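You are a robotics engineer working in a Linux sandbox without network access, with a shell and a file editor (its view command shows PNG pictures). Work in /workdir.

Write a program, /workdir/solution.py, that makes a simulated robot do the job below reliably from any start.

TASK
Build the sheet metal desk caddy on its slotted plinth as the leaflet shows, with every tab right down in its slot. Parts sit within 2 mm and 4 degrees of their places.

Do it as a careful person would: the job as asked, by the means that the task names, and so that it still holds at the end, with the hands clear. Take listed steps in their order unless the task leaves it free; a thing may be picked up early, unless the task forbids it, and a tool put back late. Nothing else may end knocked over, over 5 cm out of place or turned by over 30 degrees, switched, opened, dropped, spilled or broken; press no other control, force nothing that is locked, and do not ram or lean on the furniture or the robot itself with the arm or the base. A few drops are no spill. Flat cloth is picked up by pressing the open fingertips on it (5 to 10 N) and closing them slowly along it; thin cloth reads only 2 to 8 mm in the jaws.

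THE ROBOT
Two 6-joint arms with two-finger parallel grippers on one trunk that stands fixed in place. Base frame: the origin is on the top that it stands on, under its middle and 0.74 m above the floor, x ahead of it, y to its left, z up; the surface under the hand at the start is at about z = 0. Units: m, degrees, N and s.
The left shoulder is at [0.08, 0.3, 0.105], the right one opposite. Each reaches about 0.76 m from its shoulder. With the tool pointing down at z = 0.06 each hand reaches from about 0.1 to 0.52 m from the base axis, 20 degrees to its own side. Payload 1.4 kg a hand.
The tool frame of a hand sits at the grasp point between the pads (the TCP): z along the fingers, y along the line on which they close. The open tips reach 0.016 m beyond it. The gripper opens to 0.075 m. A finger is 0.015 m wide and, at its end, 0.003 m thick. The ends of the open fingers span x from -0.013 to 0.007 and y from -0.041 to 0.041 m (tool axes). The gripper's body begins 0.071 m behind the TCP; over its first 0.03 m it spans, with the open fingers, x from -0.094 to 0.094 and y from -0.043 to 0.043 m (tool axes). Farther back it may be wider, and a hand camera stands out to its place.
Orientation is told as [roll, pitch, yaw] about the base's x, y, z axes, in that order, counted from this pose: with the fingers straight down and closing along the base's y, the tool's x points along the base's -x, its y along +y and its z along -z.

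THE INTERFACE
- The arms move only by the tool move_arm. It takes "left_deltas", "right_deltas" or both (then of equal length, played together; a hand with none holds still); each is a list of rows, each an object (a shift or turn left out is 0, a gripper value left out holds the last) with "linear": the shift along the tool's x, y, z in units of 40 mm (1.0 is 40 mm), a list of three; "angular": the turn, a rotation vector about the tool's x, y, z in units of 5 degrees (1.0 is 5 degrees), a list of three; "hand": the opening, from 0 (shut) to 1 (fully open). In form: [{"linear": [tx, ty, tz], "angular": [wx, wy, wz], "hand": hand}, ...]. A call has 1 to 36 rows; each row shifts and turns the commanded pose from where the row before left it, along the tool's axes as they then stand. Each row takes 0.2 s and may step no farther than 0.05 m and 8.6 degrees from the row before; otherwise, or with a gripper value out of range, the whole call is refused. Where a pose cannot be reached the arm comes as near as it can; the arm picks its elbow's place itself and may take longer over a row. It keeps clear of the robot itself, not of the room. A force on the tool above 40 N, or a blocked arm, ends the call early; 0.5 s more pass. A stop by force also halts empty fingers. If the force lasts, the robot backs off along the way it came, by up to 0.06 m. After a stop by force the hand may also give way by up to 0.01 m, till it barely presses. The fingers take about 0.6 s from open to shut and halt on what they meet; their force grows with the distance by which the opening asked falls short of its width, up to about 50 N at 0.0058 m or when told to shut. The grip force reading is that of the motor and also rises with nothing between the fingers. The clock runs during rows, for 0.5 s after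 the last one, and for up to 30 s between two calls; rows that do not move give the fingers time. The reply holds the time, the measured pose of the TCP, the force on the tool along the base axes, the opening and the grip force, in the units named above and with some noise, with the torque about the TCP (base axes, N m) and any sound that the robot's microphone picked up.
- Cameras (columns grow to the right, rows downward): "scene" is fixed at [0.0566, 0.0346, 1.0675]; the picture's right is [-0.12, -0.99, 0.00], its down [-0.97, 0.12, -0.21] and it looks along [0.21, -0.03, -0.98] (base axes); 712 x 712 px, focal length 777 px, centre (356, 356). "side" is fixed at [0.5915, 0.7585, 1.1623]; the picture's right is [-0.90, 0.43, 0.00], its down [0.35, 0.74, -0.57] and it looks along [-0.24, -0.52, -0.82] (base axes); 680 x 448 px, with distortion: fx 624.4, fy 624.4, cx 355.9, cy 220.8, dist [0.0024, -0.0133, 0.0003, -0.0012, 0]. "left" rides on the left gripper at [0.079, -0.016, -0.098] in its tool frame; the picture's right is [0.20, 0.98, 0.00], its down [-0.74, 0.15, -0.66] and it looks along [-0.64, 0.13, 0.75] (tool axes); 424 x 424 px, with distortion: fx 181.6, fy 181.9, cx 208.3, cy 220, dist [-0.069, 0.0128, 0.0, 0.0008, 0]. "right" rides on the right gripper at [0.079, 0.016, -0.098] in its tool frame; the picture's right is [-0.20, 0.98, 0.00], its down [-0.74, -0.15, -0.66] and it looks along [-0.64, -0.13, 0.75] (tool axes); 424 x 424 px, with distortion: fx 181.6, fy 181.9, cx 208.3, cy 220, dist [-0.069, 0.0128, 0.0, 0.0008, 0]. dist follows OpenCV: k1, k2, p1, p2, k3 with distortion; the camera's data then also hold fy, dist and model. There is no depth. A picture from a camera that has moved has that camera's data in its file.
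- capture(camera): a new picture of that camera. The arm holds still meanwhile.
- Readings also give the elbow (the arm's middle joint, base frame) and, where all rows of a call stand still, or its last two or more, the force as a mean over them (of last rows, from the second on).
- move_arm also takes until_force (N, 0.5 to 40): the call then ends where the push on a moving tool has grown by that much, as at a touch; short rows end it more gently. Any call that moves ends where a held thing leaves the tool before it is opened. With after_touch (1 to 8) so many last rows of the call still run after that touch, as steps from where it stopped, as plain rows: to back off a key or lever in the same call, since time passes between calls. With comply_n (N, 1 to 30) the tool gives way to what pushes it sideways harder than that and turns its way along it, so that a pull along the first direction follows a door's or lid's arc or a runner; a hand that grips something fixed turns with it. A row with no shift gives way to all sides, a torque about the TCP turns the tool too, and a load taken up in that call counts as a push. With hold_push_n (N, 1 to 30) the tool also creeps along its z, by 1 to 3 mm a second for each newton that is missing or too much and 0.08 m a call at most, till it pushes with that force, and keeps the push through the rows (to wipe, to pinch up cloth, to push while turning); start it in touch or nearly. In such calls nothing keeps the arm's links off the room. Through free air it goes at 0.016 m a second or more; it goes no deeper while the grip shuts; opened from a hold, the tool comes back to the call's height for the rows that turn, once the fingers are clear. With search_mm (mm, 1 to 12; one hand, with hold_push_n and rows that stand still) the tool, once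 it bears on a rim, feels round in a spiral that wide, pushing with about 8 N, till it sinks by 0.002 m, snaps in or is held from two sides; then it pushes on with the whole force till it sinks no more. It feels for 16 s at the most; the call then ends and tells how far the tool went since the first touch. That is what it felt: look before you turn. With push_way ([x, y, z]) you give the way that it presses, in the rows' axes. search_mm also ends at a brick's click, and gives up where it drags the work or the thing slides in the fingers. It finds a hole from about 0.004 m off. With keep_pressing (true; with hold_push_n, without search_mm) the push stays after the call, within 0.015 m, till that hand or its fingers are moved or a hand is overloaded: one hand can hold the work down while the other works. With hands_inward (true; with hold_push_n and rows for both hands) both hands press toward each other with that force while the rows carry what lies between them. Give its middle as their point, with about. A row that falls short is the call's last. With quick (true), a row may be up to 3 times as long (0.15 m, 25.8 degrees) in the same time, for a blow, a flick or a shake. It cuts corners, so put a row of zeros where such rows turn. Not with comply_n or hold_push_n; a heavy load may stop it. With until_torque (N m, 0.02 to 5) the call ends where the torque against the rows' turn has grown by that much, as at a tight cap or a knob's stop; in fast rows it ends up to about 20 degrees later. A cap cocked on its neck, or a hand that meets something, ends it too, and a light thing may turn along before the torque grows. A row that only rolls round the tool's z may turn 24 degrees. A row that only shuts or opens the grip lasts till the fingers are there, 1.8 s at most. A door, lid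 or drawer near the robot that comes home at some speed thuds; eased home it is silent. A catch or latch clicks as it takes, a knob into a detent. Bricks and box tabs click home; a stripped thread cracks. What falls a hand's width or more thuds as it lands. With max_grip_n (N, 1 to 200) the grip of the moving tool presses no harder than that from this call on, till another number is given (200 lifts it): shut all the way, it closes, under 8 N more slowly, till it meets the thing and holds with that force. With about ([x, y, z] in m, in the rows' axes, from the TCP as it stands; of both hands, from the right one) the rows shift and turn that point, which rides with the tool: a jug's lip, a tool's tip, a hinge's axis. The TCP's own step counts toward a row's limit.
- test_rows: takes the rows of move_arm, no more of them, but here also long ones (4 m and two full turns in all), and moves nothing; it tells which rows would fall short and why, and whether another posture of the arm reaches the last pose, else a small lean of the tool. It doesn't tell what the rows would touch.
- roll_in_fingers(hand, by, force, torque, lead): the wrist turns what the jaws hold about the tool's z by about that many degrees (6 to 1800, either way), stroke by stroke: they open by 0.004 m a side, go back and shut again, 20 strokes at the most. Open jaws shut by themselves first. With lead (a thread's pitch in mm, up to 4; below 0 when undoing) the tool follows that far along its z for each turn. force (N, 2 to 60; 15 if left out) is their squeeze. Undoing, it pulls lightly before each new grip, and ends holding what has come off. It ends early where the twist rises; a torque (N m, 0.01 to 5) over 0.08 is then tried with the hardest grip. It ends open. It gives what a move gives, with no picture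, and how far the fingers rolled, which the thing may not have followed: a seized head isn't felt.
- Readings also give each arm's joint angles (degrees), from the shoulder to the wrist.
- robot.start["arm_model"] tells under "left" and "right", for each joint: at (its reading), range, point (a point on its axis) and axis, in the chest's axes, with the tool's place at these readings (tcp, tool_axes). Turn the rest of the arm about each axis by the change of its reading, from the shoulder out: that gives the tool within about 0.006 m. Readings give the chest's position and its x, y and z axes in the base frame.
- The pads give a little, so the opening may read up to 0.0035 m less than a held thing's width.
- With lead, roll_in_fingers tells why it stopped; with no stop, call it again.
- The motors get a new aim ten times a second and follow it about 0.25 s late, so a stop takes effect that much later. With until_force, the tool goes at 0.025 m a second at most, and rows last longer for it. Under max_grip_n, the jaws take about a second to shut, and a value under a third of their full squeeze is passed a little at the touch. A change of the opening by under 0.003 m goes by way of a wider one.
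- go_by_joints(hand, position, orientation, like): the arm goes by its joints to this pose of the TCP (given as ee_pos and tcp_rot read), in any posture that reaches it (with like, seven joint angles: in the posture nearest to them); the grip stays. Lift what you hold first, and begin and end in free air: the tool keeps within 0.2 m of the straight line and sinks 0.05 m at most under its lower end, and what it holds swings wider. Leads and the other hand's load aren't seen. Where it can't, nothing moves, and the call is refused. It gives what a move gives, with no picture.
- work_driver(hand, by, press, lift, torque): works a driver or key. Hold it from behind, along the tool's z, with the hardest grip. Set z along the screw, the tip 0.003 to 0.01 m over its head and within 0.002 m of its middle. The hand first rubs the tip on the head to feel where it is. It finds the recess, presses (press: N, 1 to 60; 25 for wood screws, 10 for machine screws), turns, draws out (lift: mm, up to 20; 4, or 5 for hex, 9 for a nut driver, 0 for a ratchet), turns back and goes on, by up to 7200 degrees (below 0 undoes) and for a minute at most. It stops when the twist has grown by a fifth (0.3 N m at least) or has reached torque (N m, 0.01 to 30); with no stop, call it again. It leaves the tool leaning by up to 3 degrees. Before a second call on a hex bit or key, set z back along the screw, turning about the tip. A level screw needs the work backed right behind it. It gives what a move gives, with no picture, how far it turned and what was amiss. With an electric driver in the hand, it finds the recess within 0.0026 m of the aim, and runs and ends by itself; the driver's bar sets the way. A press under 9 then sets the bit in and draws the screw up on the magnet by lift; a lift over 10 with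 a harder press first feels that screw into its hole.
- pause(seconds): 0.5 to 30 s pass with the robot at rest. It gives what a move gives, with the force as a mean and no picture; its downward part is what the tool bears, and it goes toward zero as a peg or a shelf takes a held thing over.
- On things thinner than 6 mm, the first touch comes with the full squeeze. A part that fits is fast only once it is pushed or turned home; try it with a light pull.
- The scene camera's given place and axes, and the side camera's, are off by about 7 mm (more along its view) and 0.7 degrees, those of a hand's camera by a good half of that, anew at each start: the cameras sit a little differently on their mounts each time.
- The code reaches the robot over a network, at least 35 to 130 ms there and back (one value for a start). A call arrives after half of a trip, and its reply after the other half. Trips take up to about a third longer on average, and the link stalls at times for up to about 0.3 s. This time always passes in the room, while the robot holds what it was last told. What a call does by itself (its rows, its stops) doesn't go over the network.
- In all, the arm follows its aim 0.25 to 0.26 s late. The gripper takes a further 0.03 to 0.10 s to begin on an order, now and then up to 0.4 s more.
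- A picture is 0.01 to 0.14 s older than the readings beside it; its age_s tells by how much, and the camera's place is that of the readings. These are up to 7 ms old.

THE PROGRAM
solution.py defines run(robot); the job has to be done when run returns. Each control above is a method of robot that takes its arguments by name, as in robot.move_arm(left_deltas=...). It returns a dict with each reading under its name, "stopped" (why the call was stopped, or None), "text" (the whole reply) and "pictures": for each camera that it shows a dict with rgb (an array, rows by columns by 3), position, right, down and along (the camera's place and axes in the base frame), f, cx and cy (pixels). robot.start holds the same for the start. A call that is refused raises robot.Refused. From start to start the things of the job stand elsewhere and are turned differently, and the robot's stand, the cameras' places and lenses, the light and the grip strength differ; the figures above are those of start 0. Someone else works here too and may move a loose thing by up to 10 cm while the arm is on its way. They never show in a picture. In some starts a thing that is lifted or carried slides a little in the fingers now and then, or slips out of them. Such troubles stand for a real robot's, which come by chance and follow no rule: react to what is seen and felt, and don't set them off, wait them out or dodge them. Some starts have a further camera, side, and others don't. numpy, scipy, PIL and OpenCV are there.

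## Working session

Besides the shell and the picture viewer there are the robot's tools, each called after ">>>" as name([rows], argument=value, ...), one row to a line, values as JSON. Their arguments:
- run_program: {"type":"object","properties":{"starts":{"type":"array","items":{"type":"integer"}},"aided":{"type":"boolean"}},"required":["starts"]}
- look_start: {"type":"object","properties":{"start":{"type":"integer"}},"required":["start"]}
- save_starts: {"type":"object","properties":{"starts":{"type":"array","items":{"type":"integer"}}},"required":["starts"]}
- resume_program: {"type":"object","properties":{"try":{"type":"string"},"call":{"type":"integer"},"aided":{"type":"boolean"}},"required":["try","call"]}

Start 0 reads:
clock: 0.0
left_ee_pos: [0.3969, 0.2962, 0.1176]
left_tcp_rot: [-0.3, 0.7, 0.0]
left_ft_force: [0.1, 0.7, -0.1]
left_moment: [-0.01, -0.01, -0.01]
left_grip_width: 0.0746
left_grip_force: 0.1
left_joint angles: [0.4, 25.1, 0.0, 75.7, 79.9, 89.7, 0.4]
left_elbow: [0.1911, 0.3004, 0.3421]
right_ee_pos: [0.3976, -0.297, 0.122]
right_tcp_rot: [0.3, 1.3, 0.6]
right_ft_force: [-0.4, 0.3, 0.6]
right_moment: [-0.03, -0.01, -0.01]
right_grip_width: 0.075
right_grip_force: 0.0
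right_joint angles: [0.4, 25.9, 0.0, 73.6, 81.8, 89.7, -0.2]
right_elbow: [0.1964, -0.2993, 0.3423]
chest position: [-0.0002, 0.0002, 0.1049]
chest axes: [[1.0, 0.0, 0.0], [0.0, 1.0, 0.0], [0.0, 0.0, 1.0]]
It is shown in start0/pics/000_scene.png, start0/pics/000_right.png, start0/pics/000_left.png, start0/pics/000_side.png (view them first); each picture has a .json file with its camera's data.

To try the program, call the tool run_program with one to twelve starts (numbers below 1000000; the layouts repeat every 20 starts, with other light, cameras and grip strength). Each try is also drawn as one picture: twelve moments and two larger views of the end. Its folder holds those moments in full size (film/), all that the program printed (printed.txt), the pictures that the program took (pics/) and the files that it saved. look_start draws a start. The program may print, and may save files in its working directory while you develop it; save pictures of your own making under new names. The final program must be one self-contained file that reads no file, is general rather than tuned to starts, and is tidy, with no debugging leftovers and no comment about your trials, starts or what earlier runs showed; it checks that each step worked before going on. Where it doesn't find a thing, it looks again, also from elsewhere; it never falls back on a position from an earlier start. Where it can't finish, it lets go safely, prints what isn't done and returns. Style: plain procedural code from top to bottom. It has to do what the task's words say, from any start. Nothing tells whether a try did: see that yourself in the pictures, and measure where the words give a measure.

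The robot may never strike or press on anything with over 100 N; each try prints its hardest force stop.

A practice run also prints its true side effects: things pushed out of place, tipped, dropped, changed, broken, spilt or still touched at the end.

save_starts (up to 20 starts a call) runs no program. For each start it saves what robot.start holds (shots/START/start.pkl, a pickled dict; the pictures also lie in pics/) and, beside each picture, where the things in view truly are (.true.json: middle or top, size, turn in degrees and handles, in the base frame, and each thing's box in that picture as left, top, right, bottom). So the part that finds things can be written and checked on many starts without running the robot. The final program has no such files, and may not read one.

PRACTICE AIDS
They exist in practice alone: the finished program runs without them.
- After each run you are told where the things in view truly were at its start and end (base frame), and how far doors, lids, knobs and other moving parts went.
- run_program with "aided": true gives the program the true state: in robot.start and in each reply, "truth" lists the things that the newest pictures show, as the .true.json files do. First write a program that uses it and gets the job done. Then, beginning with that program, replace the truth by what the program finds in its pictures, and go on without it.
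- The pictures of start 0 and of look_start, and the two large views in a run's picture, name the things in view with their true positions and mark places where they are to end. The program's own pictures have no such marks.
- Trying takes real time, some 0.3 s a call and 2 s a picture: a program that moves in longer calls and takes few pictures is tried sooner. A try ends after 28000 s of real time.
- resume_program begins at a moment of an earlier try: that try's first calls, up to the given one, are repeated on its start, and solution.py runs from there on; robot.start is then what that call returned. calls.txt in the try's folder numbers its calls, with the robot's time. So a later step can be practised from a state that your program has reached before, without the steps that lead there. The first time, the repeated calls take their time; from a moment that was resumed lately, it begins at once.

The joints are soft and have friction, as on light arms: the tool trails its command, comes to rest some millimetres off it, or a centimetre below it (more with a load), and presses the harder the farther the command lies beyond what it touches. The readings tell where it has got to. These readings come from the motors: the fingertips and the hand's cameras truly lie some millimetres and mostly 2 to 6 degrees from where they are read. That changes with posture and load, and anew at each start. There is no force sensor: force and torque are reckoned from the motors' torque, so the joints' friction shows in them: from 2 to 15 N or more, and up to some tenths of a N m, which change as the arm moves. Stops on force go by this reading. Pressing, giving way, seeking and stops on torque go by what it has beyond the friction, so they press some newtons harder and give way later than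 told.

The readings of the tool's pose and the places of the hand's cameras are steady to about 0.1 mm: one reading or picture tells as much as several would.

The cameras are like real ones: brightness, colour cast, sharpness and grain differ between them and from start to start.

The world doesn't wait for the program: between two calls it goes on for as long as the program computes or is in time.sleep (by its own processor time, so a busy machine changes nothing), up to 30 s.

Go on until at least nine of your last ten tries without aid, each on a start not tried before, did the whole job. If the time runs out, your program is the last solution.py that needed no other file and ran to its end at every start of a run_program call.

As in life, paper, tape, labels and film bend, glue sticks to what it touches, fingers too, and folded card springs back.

```bash
cd /workdir; ls -laR . | head -60; cat start0/pics/*.json | head -200; nproc; free -g; python3 -c "import numpy, scipy, cv2, PIL; print(numpy.__version__, scipy.__version__, cv2.__version__, PIL.__version__)"
```

```text
.:
total 16
drwxr-xr-x  4 agent agent 4096 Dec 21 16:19 .
drwxr-xr-x 22 root  root  4096 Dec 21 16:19 ..
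drwxr-xr-x  2 agent agent 4096 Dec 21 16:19 pics
drwxr-xr-x  3 agent agent 4096 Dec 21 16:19 start0

./pics:
total 8
drwxr-xr-x 2 agent agent 4096 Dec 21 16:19 .
drwxr-xr-x 4 agent agent 4096 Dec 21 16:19 ..

./start0:
total 12
drwxr-xr-x 3 agent agent 4096 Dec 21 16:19 .
drwxr-xr-x 4 agent agent 4096 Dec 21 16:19 ..
drwxr-xr-x 2 agent agent 4096 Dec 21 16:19 pics

./start0/pics:
total 1404
drwxr-xr-x 2 agent agent   4096 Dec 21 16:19 .
drwxr-xr-x 3 agent agent   4096 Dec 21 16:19 ..
-rw-r--r-- 1 agent agent    272 Jan  1  1970 000_left.json
-rw-r--r-- 1 agent agent 203060 Jan  1  1970 000_left.png
-rw-r--r-- 1 agent agent    275 Jan  1  1970 000_right.json
-rw-r--r-- 1 agent agent 197771 Jan  1  1970 000_right.png
-rw-r--r-- 1 agent agent    199 Jan  1  1970 000_scene.json
-rw-r--r-- 1 agent agent 637153 Jan  1  1970 000_scene.png
-rw-r--r-- 1 agent agent    276 Jan  1  1970 000_side.json
-rw-r--r-- 1 agent agent 365672 Jan  1  1970 000_side.png
{"position": [0.3204, 0.2802, 0.2157], "right": [-0.2044, 0.9789, -0.0031], "down": [0.7464, 0.1579, 0.6465], "along": [0.6333, 0.1297, -0.763], "f": 181.6, "cx": 208.3, "cy": 220.0, "fy": 181.9, "dist": [-0.069, 0.0128, 0.0, 0.0008, 0], "model": "radial", "age_s": 0.079}{"position": [0.3205, -0.2824, 0.2237], "right": [0.1916, 0.9815, -0.0005], "down": [0.7552, -0.1472, 0.6388], "along": [0.6269, -0.1228, -0.7694], "f": 181.6, "cx": 208.3, "cy": 220.0, "fy": 181.9, "dist": [-0.069, 0.0128, 0.0, 0.0008, 0], "model": "radial", "age_s": 0.107}{"position": [0.0566, 0.0346, 1.0675], "right": [-0.1202, -0.9928, 0.0], "down": [-0.9701, 0.1174, -0.2124], "along": [0.2108, -0.0255, -0.9772], "f": 777.1, "cx": 356.0, "cy": 356.0, "age_s": 0.081}{"position": [0.5915, 0.7585, 1.1623], "right": [-0.9048, 0.4258, 0.0], "down": [0.349, 0.7416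, -0.5729], "along": [-0.2439, -0.5184, -0.8196], "f": 624.4, "cx": 355.9, "cy": 220.8, "fy": 624.4, "dist": [0.0024, -0.0133, 0.0003, -0.0012, 0], "model": "radial", "age_s": 0.109}2
               total        used        free      shared  buff/cache   available
Mem:               3           0           3           0           0           3
Swap:              0           0           0
2.3.5 1.16.1 4.12.0 12.3.0
```

View /workdir/start0/pics/000_scene.png

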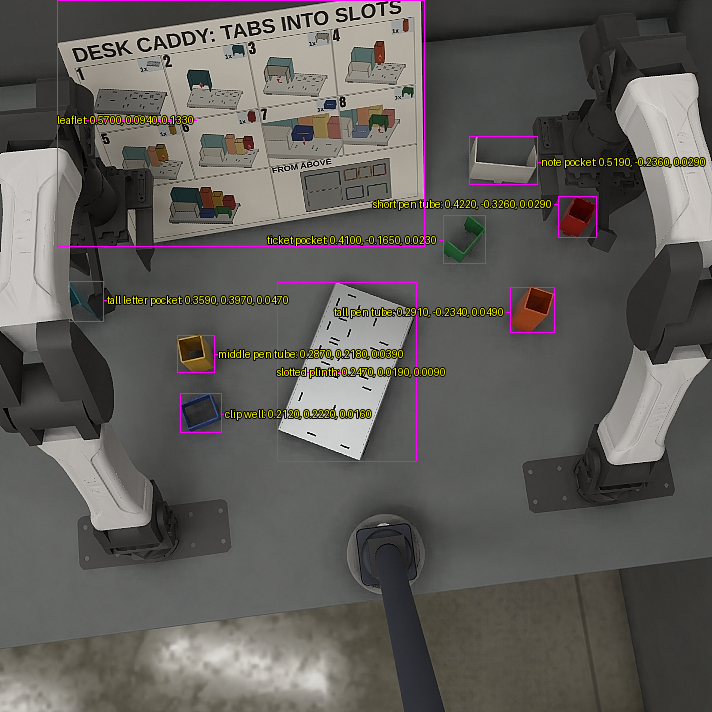

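View /workdir/start0/pics/000_right.png

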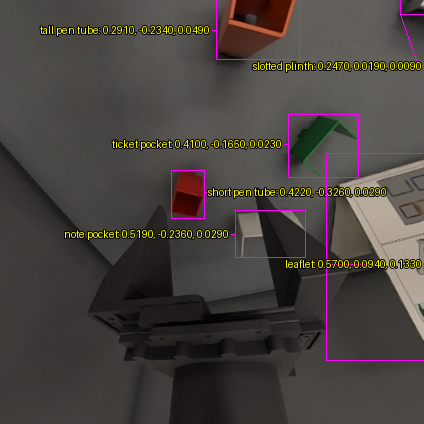

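View /workdir/start0/pics/000_left.png

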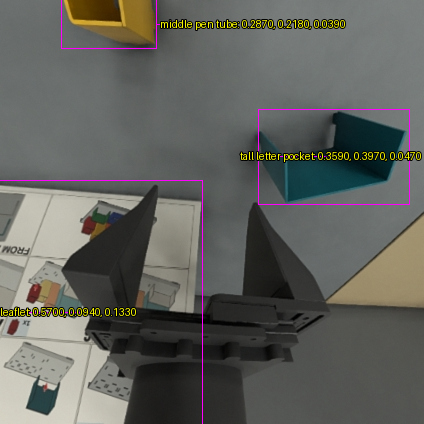

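View /workdir/start0/pics/000_side.png

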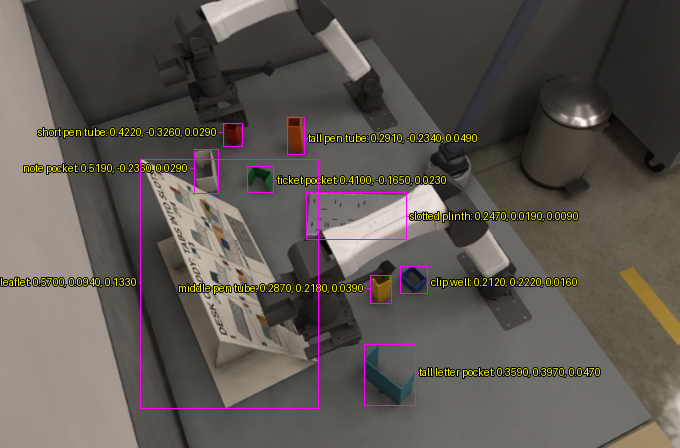

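>>> save_starts(starts=[0,1,2,3,4,5,6,7,8,9,10,11,12,13,14,15,16,17,18,19])

```text
shots/0: start.pkl, pics/000_scene.true.json, pics/000_right.true.json, pics/000_left.true.json, pics/000_side.true.json
shots/1: start.pkl, pics/000_scene.true.json, pics/000_right.true.json, pics/000_left.true.json, pics/000_side.true.json
shots/2: start.pkl, pics/000_scene.true.json, pics/000_right.true.json, pics/000_left.true.json, pics/000_side.true.json
shots/3: start.pkl, pics/000_scene.true.json, pics/000_right.true.json, pics/000_left.true.json, pics/000_side.true.json
shots/4: start.pkl, pics/000_scene.true.json, pics/000_right.true.json, pics/000_left.true.json, pics/000_side.true.json
shots/5: start.pkl, pics/000_scene.true.json, pics/000_right.true.json, pics/000_left.true.json, pics/000_side.true.json
shots/6: start.pkl, pics/000_scene.true.json, pics/000_right.true.json, pics/000_left.true.json, pics/000_side.true.json
shots/7: start.pkl, pics/000_scene.true.json, pics/000_right.true.json, pics/000_left.true.json, pics/000_side.true.json
shots/8: start.pkl, pics/000_scene.true.json, pics/000_right.true.json, pics/000_left.true.json, pics/000_side.true.json
shots/9: start.pkl, pics/000_scene.true.json, pics/000_right.true.json, pics/000_left.true.json, pics/000_side.true.json
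shots/10: start.pkl, pics/000_scene.true.json, pics/000_right.true.json, pics/000_left.true.json, pics/000_side.true.json
shots/11: start.pkl, pics/000_scene.true.json, pics/000_right.true.json, pics/000_left.true.json, pics/000_side.true.json
shots/12: start.pkl, pics/000_scene.true.json, pics/000_right.true.json, pics/000_left.true.json, pics/000_side.true.json
shots/13: start.pkl, pics/000_scene.true.json, pics/000_right.true.json, pics/000_left.true.json, pics/000_side.true.json
shots/14: start.pkl, pics/000_scene.true.json, pics/000_right.true.json, pics/000_left.true.json, pics/000_side.true.json
shots/15: start.pkl, pics/000_scene.true.json, pics/000_right.true.json, pics/000_left.true.json, pics/000_side.true.json
shots/16: start.pkl, pics/000_scene.true.json, pics/000_right.true.json, pics/000_left.true.json, pics/000_side.true.json
shots/17: start.pkl, pics/000_scene.true.json, pics/000_right.true.json, pics/000_left.true.json, pics/000_side.true.json
shots/18: start.pkl, pics/000_scene.true.json, pics/000_right.true.json, pics/000_left.true.json, pics/000_side.true.json
shots/19: start.pkl, pics/000_scene.true.json, pics/000_right.true.json, pics/000_left.true.json, pics/000_side.true.json
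```

```bash
cd /workdir; ls -la shots/0 shots/0/pics; cat shots/0/pics/000_scene.true.json; python3 -c "
import pickle
d=pickle.load(open('shots/0/start.pkl','rb'))
for k,v in d.items():
    if k=='pictures':
        for c,p in v.items(): print(c,{a:(b if a!='rgb' else b.shape) for a,b in p.items()})
    else: print(k,':',v)
"
```

```text
shots/0:
total 3452
drwxr-xr-x  3 agent agent    4096 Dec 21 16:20 .
drwxr-xr-x 22 agent agent    4096 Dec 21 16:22 ..
drwxr-xr-x  2 agent agent    4096 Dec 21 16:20 pics
-rw-r--r--  1 agent agent 3518725 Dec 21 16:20 start.pkl

shots/0/pics:
total 1420
drwxr-xr-x 2 agent agent   4096 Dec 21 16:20 .
drwxr-xr-x 3 agent agent   4096 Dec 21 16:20 ..
-rw-r--r-- 1 agent agent    272 Jan  1  1970 000_left.json
-rw-r--r-- 1 agent agent 206496 Jan  1  1970 000_left.png
-rw-r--r-- 1 agent agent   1402 Jan  1  1970 000_left.true.json
-rw-r--r-- 1 agent agent    275 Jan  1  1970 000_right.json
-rw-r--r-- 1 agent agent 194685 Jan  1  1970 000_right.png
-rw-r--r-- 1 agent agent   1488 Jan  1  1970 000_right.true.json
-rw-r--r-- 1 agent agent    199 Jan  1  1970 000_scene.json
-rw-r--r-- 1 agent agent 640637 Jan  1  1970 000_scene.png
-rw-r--r-- 1 agent agent   1575 Jan  1  1970 000_scene.true.json
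-rw-r--r-- 1 agent agent    276 Jan  1  1970 000_side.json
-rw-r--r-- 1 agent agent 362337 Jan  1  1970 000_side.png
-rw-r--r-- 1 agent agent   1579 Jan  1  1970 000_side.true.json
{"time_s": 0.0, "things": [{"name": "slotted plinth", "centre": [0.247, 0.019, 0.009], "size": [0.22, 0.122, 0.018], "yaw": -28.0, "tilt": 0, "foot_top_z": [0.0, 0.018], "box": [277, 282, 416, 461]}, {"name": "tall letter pocket", "centre": [0.359, 0.397, 0.047], "size": [0.086, 0.041, 0.093], "yaw": -65.0, "tilt": 0, "foot_top_z": [0.0, 0.093], "box": [69, 281, 103, 321]}, {"name": "note pocket", "centre": [0.519, -0.236, 0.029], "size": [0.086, 0.041, 0.058], "yaw": 78.0, "tilt": 0, "foot_top_z": [0.0, 0.058], "box": [469, 136, 537, 184]}, {"name": "tall pen tube", "centre": [0.291, -0.234, 0.049], "size": [0.032, 0.032, 0.098], "yaw": 64.0, "tilt": 0, "foot_top_z": [0.0, 0.098], "box": [510, 287, 554, 332]}, {"name": "middle pen tube", "centre": [0.287, 0.218, 0.039], "size": [0.032, 0.032, 0.078], "yaw": -174.0, "tilt": 0, "foot_top_z": [0.0, 0.078], "box": [177, 335, 214, 372]}, {"name": "short pen tube", "centre": [0.422, -0.326, 0.029], "size": [0.032, 0.032, 0.058], "yaw": -33.0, "tilt": 0, "foot_top_z": [0.0, 0.058], "box": [558, 196, 596, 237]}, {"name": "clip well", "centre": [0.212, 0.222, 0.016], "size": [0.044, 0.036, 0.032], "yaw": -75.0, "tilt": 0, "foot_top_z": [0.0, 0.032], "box": [180, 393, 221, 432]}, {"name": "ticket pocket", "centre": [0.41, -0.165, 0.023], "size": [0.05, 0.031, 0.046], "yaw": 133.0, "tilt": 0, "foot_top_z": [0.0, 0.046], "box": [443, 215, 485, 263]}, {"name": "leaflet", "centre": [0.57, 0.094, 0.133], "size": [0.42, 0.193, 0.265], "yaw": -87.0, "tilt": 0, "foot_top_z": [0.0, 0.265], "box": [57, 0, 424, 246]}]}stopped : None
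text : clock: 0.0
left_ee_pos: [0.3969, 0.2962, 0.1176]
left_tcp_rot: [-0.3, 0.7, 0.0]
left_ft_force: [0.1, 0.7, -0.1]
left_moment: [-0.01, -0.01, -0.01]
left_grip_width: 0.0746
left_grip_force: 0.1
left_joint angles: [0.4, 25.1, 0.0, 75.7, 79.9, 89.7, 0.4]
left_elbow: [0.1911, 0.3004, 0.3421]
right_ee_pos: [0.3976, -0.297, 0.122]
right_tcp_rot: [0.3, 1.3, 0.6]
right_ft_force: [-0.4, 0.3, 0.6]
right_moment: [-0.03, -0.01, -0.01]
right_grip_width: 0.075
right_grip_force: 0.0
right_joint angles: [0.4, 25.9, 0.0, 73.6, 81.8, 89.7, -0.2]
right_elbow: [0.1964, -0.2993, 0.3423]
chest position: [-0.0002, 0.0002, 0.1049]
chest axes: [[1.0, 0.0, 0.0], [0.0, 1.0, 0.0], [0.0, 0.0, 1.0]]
clock : 0.0
left_ee_pos : [0.3969, 0.2962, 0.1176]
left_tcp_rot : [-0.3, 0.7, 0.0]
left_ft_force : [0.1, 0.7, -0.1]
left_moment : [-0.01, -0.01, -0.01]
left_grip_width : 0.0746
left_grip_force : 0.1
left_joint angles : [0.4, 25.1, 0.0, 75.7, 79.9, 89.7, 0.4]
left_elbow : [0.1911, 0.3004, 0.3421]
right_ee_pos : [0.3976, -0.297, 0.122]
right_tcp_rot : [0.3, 1.3, 0.6]
right_ft_force : [-0.4, 0.3, 0.6]
right_moment : [-0.03, -0.01, -0.01]
right_grip_width : 0.075
right_grip_force : 0.0
right_joint angles : [0.4, 25.9, 0.0, 73.6, 81.8, 89.7, -0.2]
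right_elbow : [0.1964, -0.2993, 0.3423]
chest position : [-0.0002, 0.0002, 0.1049]
chest axes : [[1.0, 0.0, 0.0], [0.0, 1.0, 0.0], [0.0, 0.0, 1.0]]
scene {'position': array([0.0566, 0.0346, 1.0675]), 'right': array([-0.1202, -0.9928,  0.    ]), 'down': array([-0.9701,  0.1174, -0.2124]), 'along': array([ 0.2108, -0.0255, -0.9772]), 'f': 777.1, 'cx': 356.0, 'cy': 356.0, 'age_s': 0.081, 'rgb': (712, 712, 3)}
right {'position': array([ 0.3205, -0.2824,  0.2237]), 'right': array([ 1.916e-01,  9.815e-01, -5.000e-04]), 'down': array([ 0.7552, -0.1472,  0.6388]), 'along': array([ 0.6269, -0.1228, -0.7694]), 'f': 181.6, 'cx': 208.3, 'cy': 220.0, 'fy': 181.9, 'dist': array([-0.069 ,  0.0128,  0.    ,  0.0008,  0.    ]), 'model': 'radial', 'age_s': 0.107, 'rgb': (424, 424, 3)}
left {'position': array([0.3204, 0.2802, 0.2157]), 'right': array([-0.2044,  0.9789, -0.0031]), 'down': array([0.7464, 0.1579, 0.6465]), 'along': array([ 0.6333,  0.1297, -0.763 ]), 'f': 181.6, 'cx': 208.3, 'cy': 220.0, 'fy': 181.9, 'dist': array([-0.069 ,  0.0128,  0.    ,  0.0008,  0.    ]), 'model': 'radial', 'age_s': 0.079, 'rgb': (424, 424, 3)}
side {'position': array([0.5915, 0.7585, 1.1623]), 'right': array([-0.9048,  0.4258,  0.    ]), 'down': array([ 0.349 ,  0.7416, -0.5729]), 'along': array([-0.2439, -0.5184, -0.8196]), 'f': 624.4, 'cx': 355.9, 'cy': 220.8, 'fy': 624.4, 'dist': array([ 0.0024, -0.0133,  0.0003, -0.0012,  0.    ]), 'model': 'radial', 'age_s': 0.109, 'rgb': (448, 680, 3)}
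arm_model : {'left': {'at': [0.4, 25.1, 0.0, 75.7, 79.92, 89.73, 0.4], 'range': [[-148.0, 173.0], [-88.0, 118.0], [0.0, 0.0], [2.0, 175.0], [-88.0, 88.0], [2.0, 178.0], [-118.0, 118.0]], 'point': [[0.06, 0.3, -0.0409], [0.08, 0.2998, 0.0], [0.08, 0.2998, 0.0], [0.192, 0.299, 0.2391], [0.4439, 0.2973, 0.2521], [0.4825, 0.297, 0.1776], [0.4425, 0.2971, 0.1428]], 'axis': [[0.0, 0.0, -1.0], [0.0071, 1.0, 0.0], [0.0, 0.0, 0.0], [0.0071, 1.0, 0.0], [0.0071, 1.0, 0.0], [0.9999, -0.0071, -0.0125], [0.0126, 0.0047, 0.9999]], 'slides': [False, False, False, False, False, False, False], 'tcp': [0.3969, 0.2965, 0.0124], 'tool_axes': [[-0.9999, 0.0, 0.0126], [-0.0001, 1.0, -0.0047], [-0.0126, -0.0047, -0.9999]]}, 'right': {'at': [0.41, 25.91, 0.0, 73.56, 81.83, 89.68, -0.17], 'range': [[-148.0, 173.0], [-88.0, 118.0], [0.0, 0.0], [2.0, 175.0], [-88.0, 88.0], [2.0, 178.0], [-118.0, 118.0]], 'point': [[0.06, -0.3, -0.0409], [0.08, -0.2998, 0.0], [0.08, -0.2998, 0.0], [0.1954, -0.299, 0.2375], [0.4469, -0.2972, 0.2563], [0.4847, -0.297, 0.1814], [0.4444, -0.2971, 0.147]], 'axis': [[0.0, 0.0, 1.0], [-0.0071, 1.0, 0.0], [0.0, 0.0, 0.0], [-0.0071, 1.0, 0.0], [-0.0071, 1.0, 0.0], [-0.9997, -0.0071, 0.0229], [-0.023, 0.0054, -0.9997]], 'slides': [False, False, False, False, False, False, False], 'tcp': [0.3974, -0.2968, 0.0171], 'tool_axes': [[-0.9997, -0.0102, 0.0229], [-0.01, 0.9999, 0.0057], [-0.023, 0.0054, -0.9997]]}}
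```

```bash
cd /workdir; mkdir -p dev v; cat > dev/sum.py <<'E'
import json,pickle,glob
for s in range(20):
    T={}
    for f in glob.glob(f'shots/{s}/pics/*.true.json'):
        for t in json.load(open(f))['things']: T[t['name']]=t
    d=pickle.load(open(f'shots/{s}/start.pkl','rb'))
    print('---',s,[k for k in ('scene','side','left','right') if k in d.get('pictures',d)], d['pictures']['scene']['position'], d['pictures']['scene']['f'], d['pictures']['scene']['rgb'].shape, d['pictures']['left']['rgb'].shape,d['pictures']['left']['f'],d['left_ee_pos'],d['arm_model']['left']['point'][0], d['chest position'])
    for n,t in T.items(): print('  ',n.ljust(20),t['centre'],t['size'],t['yaw'],t['tilt'])
E
python3 dev/sum.py
```

```text
--- 0 ['scene', 'side', 'left', 'right'] [0.0566 0.0346 1.0675] 777.1 (712, 712, 3) (424, 424, 3) 181.6 [0.3969, 0.2962, 0.1176] [0.06, 0.3, -0.0409] [-0.0002, 0.0002, 0.1049]
   slotted plinth       [0.247, 0.019, 0.009] [0.22, 0.122, 0.018] -28.0 0
   tall letter pocket   [0.359, 0.397, 0.047] [0.086, 0.041, 0.093] -65.0 0
   note pocket          [0.519, -0.236, 0.029] [0.086, 0.041, 0.058] 78.0 0
   tall pen tube        [0.291, -0.234, 0.049] [0.032, 0.032, 0.098] 64.0 0
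   middle pen tube      [0.287, 0.218, 0.039] [0.032, 0.032, 0.078] -174.0 0
   short pen tube       [0.422, -0.326, 0.029] [0.032, 0.032, 0.058] -33.0 0
   clip well            [0.212, 0.222, 0.016] [0.044, 0.036, 0.032] -75.0 0
   ticket pocket        [0.41, -0.165, 0.023] [0.05, 0.031, 0.046] 133.0 0
   leaflet              [0.57, 0.094, 0.133] [0.42, 0.193, 0.265] -87.0 0
--- 1 ['scene', 'side', 'left', 'right'] [ 0.1636 -0.0697  1.0944] 633.3 (712, 712, 3) (424, 424, 3) 181.6 [0.398, 0.2966, 0.1113] [0.06, 0.3, -0.0409] [-0.0001, 0.0, 0.105]
   slotted plinth       [0.388, -0.057, 0.009] [0.22, 0.122, 0.018] 80.0 0
   tall letter pocket   [0.208, -0.069, 0.047] [0.086, 0.041, 0.093] 78.0 0
   note pocket          [0.446, -0.516, 0.029] [0.086, 0.041, 0.058] 31.0 0
   tall pen tube        [0.35, -0.31, 0.049] [0.032, 0.032, 0.098] 5.0 0
   middle pen tube      [0.374, 0.168, 0.039] [0.032, 0.032, 0.078] 31.0 0
   short pen tube       [0.26, -0.176, 0.029] [0.032, 0.032, 0.058] -129.0 0
   clip well            [0.458, 0.196, 0.016] [0.044, 0.036, 0.032] -141.0 0
   ticket pocket        [0.268, -0.27, 0.023] [0.05, 0.031, 0.046] -113.0 0
   leaflet              [0.606, -0.092, 0.133] [0.42, 0.193, 0.265] -89.0 0
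--- 2 ['scene', 'side', 'left', 'right'] [0.0689 0.0854 1.1072] 745.5 (712, 712, 3) (424, 424, 3) 181.6 [0.3975, 0.2966, 0.1171] [0.06, 0.3, -0.0409] [0.0001, -0.0, 0.105]
   slotted plinth       [0.284, -0.051, 0.009] [0.22, 0.122, 0.018] 40.0 0
   tall letter pocket   [0.381, 0.183, 0.047] [0.086, 0.041, 0.093] 0.0 0
   note pocket          [0.421, -0.261, 0.029] [0.086, 0.041, 0.058] 64.0 0
   tall pen tube        [0.366, -0.388, 0.049] [0.032, 0.032, 0.098] -167.0 0
   middle pen tube      [0.22, 0.149, 0.039] [0.032, 0.032, 0.078] -101.0 0
   short pen tube       [0.482, -0.553, 0.029] [0.032, 0.032, 0.058] 43.0 0
   clip well            [0.366, 0.26, 0.016] [0.044, 0.036, 0.032] -38.0 0
   ticket pocket        [0.483, -0.356, 0.023] [0.05, 0.031, 0.046] 58.0 0
   leaflet              [0.628, -0.122, 0.133] [0.42, 0.193, 0.265] -90.0 0
   longest green die segment [0.403, 0.64, 0.044] [0.06, 0.026, 0.061] -90.0 0
--- 3 ['scene', 'side', 'left', 'right'] [ 0.3646 -0.4383  1.3771] 954.7 (712, 712, 3) (424, 424, 3) 181.6 [0.3972, 0.2965, 0.1131] [0.06, 0.3, -0.0409] [0.0001, -0.0, 0.105]
   slotted plinth       [0.329, -0.158, 0.009] [0.22, 0.122, 0.018] -11.0 0
   tall letter pocket   [0.526, 0.132, 0.047] [0.086, 0.041, 0.093] 73.0 0
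   note pocket          [0.36, -0.299, 0.029] [0.086, 0.041, 0.058] 163.0 0
   tall pen tube        [0.415, -0.399, 0.049] [0.032, 0.032, 0.098] -112.0 0
   middle pen tube      [0.26, 0.078, 0.039] [0.032, 0.032, 0.078] 43.0 0
   short pen tube       [0.233, -0.512, 0.029] [0.032, 0.032, 0.058] -77.0 0
   clip well            [0.348, 0.065, 0.016] [0.044, 0.036, 0.032] 34.0 0
   ticket pocket        [0.398, -0.489, 0.023] [0.05, 0.031, 0.046] -161.0 0
   leaflet              [0.606, -0.169, 0.133] [0.42, 0.193, 0.265] -86.0 0
   longest green die segment [0.403, 0.64, 0.044] [0.06, 0.026, 0.061] -90.0 0
--- 4 ['scene', 'side', 'left', 'right'] [-0.0178 -0.0339  1.039 ] 722.4 (712, 712, 3) (424, 424, 3) 181.6 [0.3962, 0.297, 0.1169] [0.06, 0.3, -0.0409] [0.0, 0.0002, 0.105]
   slotted plinth       [0.325, -0.037, 0.009] [0.22, 0.122, 0.018] -89.0 0
   tall letter pocket   [0.451, 0.324, 0.047] [0.086, 0.041, 0.093] 31.0 0
   note pocket          [0.429, -0.271, 0.029] [0.086, 0.041, 0.058] 158.0 0
   tall pen tube        [0.204, -0.342, 0.049] [0.032, 0.032, 0.098] -97.0 0
   middle pen tube      [0.248, 0.122, 0.039] [0.032, 0.032, 0.078] -155.0 0
   short pen tube       [0.187, -0.418, 0.029] [0.032, 0.032, 0.058] -167.0 0
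   clip well            [0.217, -0.094, 0.016] [0.044, 0.036, 0.032] -47.0 0
   ticket pocket        [0.165, 0.048, 0.023] [0.05, 0.031, 0.046] 2.0 0
   leaflet              [0.542, 0.035, 0.133] [0.42, 0.193, 0.265] -94.0 0
--- 5 ['scene', 'side', 'left', 'right'] [ 0.4183 -0.4162  1.3949] 922.3 (712, 712, 3) (424, 424, 3) 181.6 [0.3968, 0.2966, 0.1203] [0.06, 0.3, -0.0409] [0.0, -0.0001, 0.1049]
   slotted plinth       [0.175, -0.106, 0.009] [0.22, 0.122, 0.018] -179.0 0
   tall letter pocket   [0.295, 0.047, 0.047] [0.086, 0.041, 0.093] 101.0 0
   note pocket          [0.229, -0.368, 0.029] [0.086, 0.041, 0.058] -142.0 0
   tall pen tube        [0.29, -0.449, 0.049] [0.032, 0.032, 0.098] 103.0 0
   middle pen tube      [0.144, 0.182, 0.039] [0.032, 0.032, 0.078] -158.0 0
   short pen tube       [0.162, -0.203, 0.029] [0.032, 0.032, 0.058] -178.0 0
   clip well            [0.412, 0.122, 0.016] [0.044, 0.036, 0.032] -59.0 0
   ticket pocket        [0.182, -0.502, 0.023] [0.05, 0.031, 0.046] 101.0 0
   leaflet              [0.479, -0.204, 0.133] [0.42, 0.193, 0.265] -92.0 0
   longest green die segment [0.303, 0.59, 0.044] [0.06, 0.026, 0.061] -90.0 0
   end stop             [0.218, 0.578, 0.047] [0.036, 0.026, 0.054] -90.0 0
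   spacer block         [0.302, 0.652, 0.035] [0.02, 0.026, 0.043] -90.0 0
   short green die segment [0.217, 0.642, 0.044] [0.015, 0.026, 0.061] -90.0 0
   longest blue die segment [0.303, 0.713, 0.044] [0.06, 0.026, 0.061] -90.0 0
   middle green die segment [0.217, 0.7, 0.044] [0.025, 0.026, 0.061] -90.0 0
--- 6 ['scene', 'side', 'left', 'right'] [0.0795 0.1005 1.1141] 628.1 (712, 712, 3) (424, 424, 3) 181.6 [0.3974, 0.2969, 0.117] [0.06, 0.3, -0.0409] [-0.0, -0.0001, 0.1051]
   slotted plinth       [0.276, -0.024, 0.009] [0.22, 0.122, 0.018] -60.0 0
   tall letter pocket   [0.354, 0.235, 0.047] [0.086, 0.041, 0.093] -68.0 0
   note pocket          [0.359, -0.303, 0.029] [0.086, 0.041, 0.058] 45.0 0
   tall pen tube        [0.45, -0.045, 0.049] [0.032, 0.032, 0.098] 63.0 0
   middle pen tube      [0.25, 0.242, 0.039] [0.032, 0.032, 0.078] -1.0 0
   short pen tube       [0.415, -0.209, 0.029] [0.032, 0.032, 0.058] -126.0 0
   clip well            [0.477, 0.41, 0.016] [0.044, 0.036, 0.032] 133.0 0
   ticket pocket        [0.424, -0.428, 0.023] [0.05, 0.031, 0.046] -156.0 0
   leaflet              [0.618, -0.023, 0.133] [0.42, 0.193, 0.265] -89.0 0
--- 7 ['scene', 'side', 'left', 'right'] [0.0885 0.0434 1.0437] 802.9 (712, 712, 3) (424, 424, 3) 181.6 [0.398, 0.2963, 0.1096] [0.06, 0.3, -0.0409] [0.0001, 0.0001, 0.105]
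   slotted plinth       [0.326, -0.05, 0.009] [0.22, 0.122, 0.018] 3.0 0
   tall letter pocket   [0.362, 0.143, 0.047] [0.086, 0.041, 0.093] 80.0 0
   note pocket          [0.425, -0.363, 0.029] [0.086, 0.041, 0.058] -11.0 0
   tall pen tube        [0.3, -0.197, 0.049] [0.032, 0.032, 0.098] 77.0 0
   middle pen tube      [0.216, 0.129, 0.039] [0.032, 0.032, 0.078] -93.0 0
   short pen tube       [0.456, -0.257, 0.029] [0.032, 0.032, 0.058] -70.0 0
   clip well            [0.432, 0.127, 0.016] [0.044, 0.036, 0.032] 163.0 0
   ticket pocket        [0.148, -0.221, 0.023] [0.05, 0.031, 0.046] -168.0 0
   leaflet              [0.615, -0.036, 0.133] [0.42, 0.193, 0.265] -91.0 0
   end stop             [0.318, 0.628, 0.047] [0.036, 0.026, 0.054] -90.0 0
   longest green die segment [0.403, 0.64, 0.044] [0.06, 0.026, 0.061] -90.0 0
--- 8 ['scene', 'side', 'left', 'right'] [ 0.2652 -0.043   1.4794] 807.5 (712, 712, 3) (424, 424, 3) 181.6 [0.3961, 0.297, 0.1166] [0.06, 0.3, -0.0409] [0.0001, 0.0001, 0.105]
   slotted plinth       [0.364, -0.107, 0.009] [0.22, 0.122, 0.018] -90.0 0
   tall letter pocket   [0.479, 0.192, 0.047] [0.086, 0.041, 0.093] -127.0 0
   note pocket          [0.319, -0.427, 0.029] [0.086, 0.041, 0.058] -108.0 0
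   tall pen tube        [0.42, -0.577, 0.049] [0.032, 0.032, 0.098] -39.0 0
   middle pen tube      [0.183, -0.065, 0.039] [0.032, 0.032, 0.078] 49.0 0
   short pen tube       [0.347, -0.333, 0.029] [0.032, 0.032, 0.058] 166.0 0
   clip well            [0.346, 0.061, 0.016] [0.044, 0.036, 0.032] 5.0 0
   ticket pocket        [0.191, -0.24, 0.023] [0.05, 0.031, 0.046] -8.0 0
   leaflet              [0.576, -0.187, 0.133] [0.42, 0.193, 0.265] -88.0 0
   end stop             [0.318, 0.628, 0.047] [0.036, 0.026, 0.054] -90.0 0
   longest green die segment [0.403, 0.64, 0.044] [0.06, 0.026, 0.061] -90.0 0
--- 9 ['scene', 'side', 'left', 'right'] [-0.011  -0.0468  1.0419] 742.7 (712, 712, 3) (424, 424, 3) 181.6 [0.398, 0.2966, 0.128] [0.06, 0.3, -0.0409] [0.0001, 0.0001, 0.105]
   slotted plinth       [0.267, -0.002, 0.009] [0.22, 0.122, 0.018] 168.0 0
   tall letter pocket   [0.318, 0.154, 0.047] [0.086, 0.041, 0.093] -4.0 0
   note pocket          [0.414, -0.349, 0.029] [0.086, 0.041, 0.058] 141.0 0
   tall pen tube        [0.398, -0.137, 0.049] [0.032, 0.032, 0.098] 40.0 0
   middle pen tube      [0.405, 0.314, 0.039] [0.032, 0.032, 0.078] -58.0 0
   short pen tube       [0.254, -0.336, 0.029] [0.032, 0.032, 0.058] 22.0 0
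   clip well            [0.249, 0.229, 0.016] [0.044, 0.036, 0.032] -118.0 0
   ticket pocket        [0.234, -0.177, 0.023] [0.05, 0.031, 0.046] 30.0 0
   leaflet              [0.567, 0.007, 0.133] [0.42, 0.193, 0.265] -89.0 0
--- 10 ['scene', 'side', 'left', 'right'] [ 8.480e-02 -8.000e-04  1.006e+00] 736.9 (712, 712, 3) (424, 424, 3) 181.6 [0.395, 0.2967, 0.1167] [0.06, 0.3, -0.0409] [-0.0002, -0.0002, 0.1048]
   slotted plinth       [0.388, -0.077, 0.009] [0.22, 0.122, 0.018] 110.0 0
   tall letter pocket   [0.338, 0.122, 0.047] [0.086, 0.041, 0.093] 69.0 0
   note pocket          [0.315, -0.294, 0.029] [0.086, 0.041, 0.058] -61.0 0
   tall pen tube        [0.193, -0.144, 0.049] [0.032, 0.032, 0.098] -39.0 0
   middle pen tube      [0.239, 0.233, 0.039] [0.032, 0.032, 0.078] -168.0 0
   short pen tube       [0.469, -0.314, 0.029] [0.032, 0.032, 0.058] -39.0 0
   clip well            [0.453, 0.164, 0.016] [0.044, 0.036, 0.032] -28.0 0
   ticket pocket        [0.192, -0.373, 0.023] [0.05, 0.031, 0.046] 109.0 0
   leaflet              [0.607, -0.069, 0.133] [0.42, 0.193, 0.265] -89.0 0
--- 11 ['scene', 'side', 'left', 'right'] [0.1663 0.2963 1.3856] 978.1 (712, 712, 3) (424, 424, 3) 181.6 [0.397, 0.2965, 0.1314] [0.06, 0.3, -0.0409] [0.0, 0.0001, 0.105]
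   slotted plinth       [0.26, 0.015, 0.009] [0.22, 0.122, 0.018] -26.0 0
   tall letter pocket   [0.41, 0.375, 0.047] [0.086, 0.041, 0.093] -110.0 0
   note pocket          [0.468, -0.236, 0.029] [0.086, 0.041, 0.058] -123.0 0
   tall pen tube        [0.141, -0.182, 0.049] [0.032, 0.032, 0.098] 124.0 0
   middle pen tube      [0.357, 0.201, 0.039] [0.032, 0.032, 0.078] 5.0 0
   short pen tube       [0.269, -0.148, 0.029] [0.032, 0.032, 0.058] 81.0 0
   clip well            [0.293, 0.192, 0.016] [0.044, 0.036, 0.032] 18.0 0
   ticket pocket        [0.285, -0.396, 0.023] [0.05, 0.031, 0.046] 173.0 0
   leaflet              [0.542, 0.069, 0.133] [0.42, 0.193, 0.265] -86.0 0
--- 12 ['scene', 'side', 'left', 'right'] [0.0785 0.0378 1.0648] 813.9 (712, 712, 3) (424, 424, 3) 181.6 [0.3975, 0.2971, 0.1056] [0.06, 0.3, -0.0409] [0.0001, -0.0, 0.105]
   slotted plinth       [0.264, -0.012, 0.009] [0.22, 0.122, 0.018] 52.0 0
   tall letter pocket   [0.443, 0.351, 0.047] [0.086, 0.041, 0.093] -98.0 0
   note pocket          [0.186, -0.229, 0.029] [0.086, 0.041, 0.058] 42.0 0
   tall pen tube        [0.373, -0.364, 0.049] [0.032, 0.032, 0.098] -3.0 0
   middle pen tube      [0.426, 0.145, 0.039] [0.032, 0.032, 0.078] 116.0 0
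   short pen tube       [0.372, -0.21, 0.029] [0.032, 0.032, 0.058] 42.0 0
   clip well            [0.327, 0.207, 0.016] [0.044, 0.036, 0.032] 75.0 0
   ticket pocket        [0.279, -0.254, 0.023] [0.05, 0.031, 0.046] 64.0 0
   leaflet              [0.594, 0.01, 0.133] [0.42, 0.193, 0.265] -95.0 0
--- 13 ['scene', 'side', 'left', 'right'] [ 0.0247 -0.3403  1.0597] 687.4 (712, 712, 3) (424, 424, 3) 181.6 [0.3969, 0.297, 0.1167] [0.06, 0.3, -0.0409] [-0.0001, 0.0, 0.1049]
   slotted plinth       [0.35, -0.157, 0.009] [0.22, 0.122, 0.018] -89.0 0
   tall letter pocket   [0.344, 0.037, 0.047] [0.086, 0.041, 0.093] 156.0 0
   note pocket          [0.365, -0.381, 0.029] [0.086, 0.041, 0.058] 140.0 0
   tall pen tube        [0.196, -0.246, 0.049] [0.032, 0.032, 0.098] 34.0 0
   middle pen tube      [0.25, 0.147, 0.039] [0.032, 0.032, 0.078] 115.0 0
   short pen tube       [0.434, -0.47, 0.029] [0.032, 0.032, 0.058] 138.0 0
   clip well            [0.467, 0.255, 0.016] [0.044, 0.036, 0.032] -176.0 0
   ticket pocket        [0.333, -0.539, 0.023] [0.05, 0.031, 0.046] 80.0 0
   leaflet              [0.579, -0.048, 0.133] [0.42, 0.193, 0.265] -90.0 0
   longest green die segment [0.403, 0.64, 0.044] [0.06, 0.026, 0.061] -90.0 0
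   spacer block         [0.402, 0.702, 0.035] [0.02, 0.026, 0.043] -90.0 0
--- 14 ['scene', 'side', 'left', 'right'] [3.0000e-04 7.0800e-02 1.0427e+00] 689.9 (712, 712, 3) (424, 424, 3) 181.6 [0.3969, 0.2965, 0.1193] [0.06, 0.3, -0.0409] [-0.0001, 0.0, 0.1049]
   slotted plinth       [0.211, -0.128, 0.009] [0.22, 0.122, 0.018] 90.0 0
   tall letter pocket   [0.164, 0.094, 0.047] [0.086, 0.041, 0.093] -133.0 0
   note pocket          [0.252, -0.327, 0.029] [0.086, 0.041, 0.058] -121.0 0
   tall pen tube        [0.328, 0.038, 0.049] [0.032, 0.032, 0.098] -22.0 0
   middle pen tube      [0.359, 0.177, 0.039] [0.032, 0.032, 0.078] 99.0 0
   short pen tube       [0.01, -0.175, 0.029] [0.032, 0.032, 0.058] -115.0 0
   clip well            [0.094, -0.108, 0.016] [0.044, 0.036, 0.032] 3.0 0
   ticket pocket        [0.34, -0.097, 0.023] [0.05, 0.031, 0.046] -104.0 0
   leaflet              [0.523, -0.13, 0.133] [0.42, 0.193, 0.265] -91.0 0
   longest green die segment [0.302, 0.69, 0.044] [0.06, 0.026, 0.061] -90.0 0
--- 15 ['scene', 'side', 'left', 'right'] [-0.1023  0.3269  1.0224] 671.8 (712, 712, 3) (424, 424, 3) 181.6 [0.3964, 0.2968, 0.1166] [0.06, 0.3, -0.0409] [-0.0001, -0.0001, 0.105]
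   slotted plinth       [0.324, 0.019, 0.009] [0.22, 0.122, 0.018] -62.0 0
   tall letter pocket   [0.294, 0.487, 0.047] [0.086, 0.041, 0.093] 49.0 0
   note pocket          [0.265, -0.262, 0.029] [0.086, 0.041, 0.058] 74.0 0
   tall pen tube        [0.133, -0.187, 0.049] [0.032, 0.032, 0.098] -20.0 0
   middle pen tube      [0.201, 0.18, 0.039] [0.032, 0.032, 0.078] -108.0 0
   short pen tube       [0.441, -0.221, 0.029] [0.032, 0.032, 0.058] -32.0 0
   clip well            [0.144, 0.218, 0.016] [0.044, 0.036, 0.032] -82.0 0
   ticket pocket        [0.355, -0.156, 0.023] [0.05, 0.031, 0.046] -167.0 0
   leaflet              [0.577, 0.089, 0.133] [0.42, 0.193, 0.265] -88.0 0
--- 16 ['scene', 'side', 'left', 'right'] [0.0749 0.0124 1.0707] 552.9 (712, 712, 3) (424, 424, 3) 181.6 [0.3965, 0.2967, 0.1174] [0.06, 0.3, -0.0409] [0.0, -0.0001, 0.105]
   slotted plinth       [0.329, -0.16, 0.009] [0.22, 0.122, 0.018] 62.0 0
   tall letter pocket   [0.119, 0.02, 0.047] [0.086, 0.041, 0.093] 28.0 0
   note pocket          [0.285, 0.052, 0.029] [0.086, 0.041, 0.058] 51.0 0
   tall pen tube        [0.447, -0.51, 0.049] [0.032, 0.032, 0.098] -138.0 0
   middle pen tube      [0.456, 0.128, 0.039] [0.032, 0.032, 0.078] 135.0 0
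   short pen tube       [0.416, 0.029, 0.029] [0.032, 0.032, 0.058] 28.0 0
   clip well            [0.494, 0.257, 0.016] [0.044, 0.036, 0.032] -54.0 0
   ticket pocket        [0.216, -0.352, 0.023] [0.05, 0.031, 0.046] 79.0 0
   leaflet              [0.615, -0.06, 0.133] [0.42, 0.193, 0.265] -93.0 0
   end stop             [0.318, 0.728, 0.047] [0.036, 0.026, 0.054] -90.0 0
--- 17 ['scene', 'side', 'left', 'right'] [0.0572 0.0221 1.1052] 580.8 (712, 712, 3) (424, 424, 3) 181.6 [0.3971, 0.2965, 0.1243] [0.06, 0.3, -0.0409] [-0.0001, 0.0001, 0.1052]
   slotted plinth       [0.246, -0.135, 0.009] [0.22, 0.122, 0.018] 95.0 0
   tall letter pocket   [0.376, 0.128, 0.047] [0.086, 0.041, 0.093] -163.0 0
   note pocket          [0.265, -0.314, 0.029] [0.086, 0.041, 0.058] -9.0 0
   tall pen tube        [0.418, -0.093, 0.049] [0.032, 0.032, 0.098] 128.0 0
   middle pen tube      [0.377, 0.293, 0.039] [0.032, 0.032, 0.078] -29.0 0
   short pen tube       [0.287, -0.597, 0.029] [0.032, 0.032, 0.058] 153.0 0
   clip well            [0.147, 0.158, 0.016] [0.044, 0.036, 0.032] 69.0 0
   ticket pocket        [0.366, -0.352, 0.023] [0.05, 0.031, 0.046] 118.0 0
   leaflet              [0.604, -0.107, 0.133] [0.42, 0.193, 0.265] -91.0 0
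   end stop             [0.318, 0.628, 0.047] [0.036, 0.026, 0.054] -90.0 0
   longest green die segment [0.403, 0.64, 0.044] [0.06, 0.026, 0.061] -90.0 0
--- 18 ['scene', 'side', 'left', 'right'] [0.0166 0.0653 1.0216] 729.9 (712, 712, 3) (424, 424, 3) 181.6 [0.3972, 0.2971, 0.1171] [0.06, 0.3, -0.0409] [-0.0001, -0.0001, 0.105]
   slotted plinth       [0.343, -0.139, 0.009] [0.22, 0.122, 0.018] 66.0 0
   tall letter pocket   [0.228, 0.238, 0.047] [0.086, 0.041, 0.093] -50.0 0
   note pocket          [0.175, 0.01, 0.029] [0.086, 0.041, 0.058] -90.0 0
   tall pen tube        [0.351, -0.347, 0.049] [0.032, 0.032, 0.098] 7.0 0
   middle pen tube      [0.288, 0.06, 0.039] [0.032, 0.032, 0.078] 155.0 0
   short pen tube       [0.159, -0.423, 0.029] [0.032, 0.032, 0.058] 45.0 0
   clip well            [0.311, 0.135, 0.016] [0.044, 0.036, 0.032] 180.0 0
   ticket pocket        [0.193, -0.207, 0.023] [0.05, 0.031, 0.046] -38.0 0
   leaflet              [0.573, -0.048, 0.133] [0.42, 0.193, 0.265] -91.0 0
   end stop             [0.268, 0.678, 0.047] [0.036, 0.026, 0.054] -90.0 0
--- 19 ['scene', 'side', 'left', 'right'] [-0.0059  0.0088  1.0173] 663.7 (712, 712, 3) (424, 424, 3) 181.6 [0.3984, 0.2967, 0.1133] [0.06, 0.3, -0.0409] [0.0001, 0.0002, 0.1049]
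   slotted plinth       [0.336, 0.087, 0.009] [0.22, 0.122, 0.018] -119.0 0
   tall letter pocket   [0.161, 0.441, 0.047] [0.086, 0.041, 0.093] 97.0 0
   note pocket          [0.309, -0.287, 0.029] [0.086, 0.041, 0.058] -19.0 0
   tall pen tube        [0.285, -0.189, 0.049] [0.032, 0.032, 0.098] 14.0 0
   middle pen tube      [0.408, 0.319, 0.039] [0.032, 0.032, 0.078] -1.0 0
   short pen tube       [0.374, -0.119, 0.029] [0.032, 0.032, 0.058] 30.0 0
   clip well            [0.313, 0.275, 0.016] [0.044, 0.036, 0.032] 93.0 0
   ticket pocket        [0.155, -0.036, 0.023] [0.05, 0.031, 0.046] -28.0 0
   leaflet              [0.614, 0.068, 0.133] [0.42, 0.193, 0.265] -88.0 0
```

```bash
cd /workdir; python3 -c "
import cv2,numpy as np
for k in range(0,20,6):
    ims=[cv2.resize(cv2.imread(f'shots/{s}/pics/000_scene.png'),(640,640)) for s in range(k,min(k+6,20))]
    while len(ims)<6: ims.append(ims[0]*0)
    cv2.imwrite(f'v/m{k}.png',np.vstack([np.hstack(ims[:3]),np.hstack(ims[3:])]))
im=cv2.imread('shots/0/pics/000_scene.png')
cv2.imwrite('v/a.png',cv2.resize(im[0:260,40:440],None,fx=4,fy=4,interpolation=cv2.INTER_CUBIC))
cv2.imwrite('v/b.png',cv2.resize(im[270:470,260:430],None,fx=6,fy=6,interpolation=cv2.INTER_CUBIC))
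"
```

```text
(no output)
```

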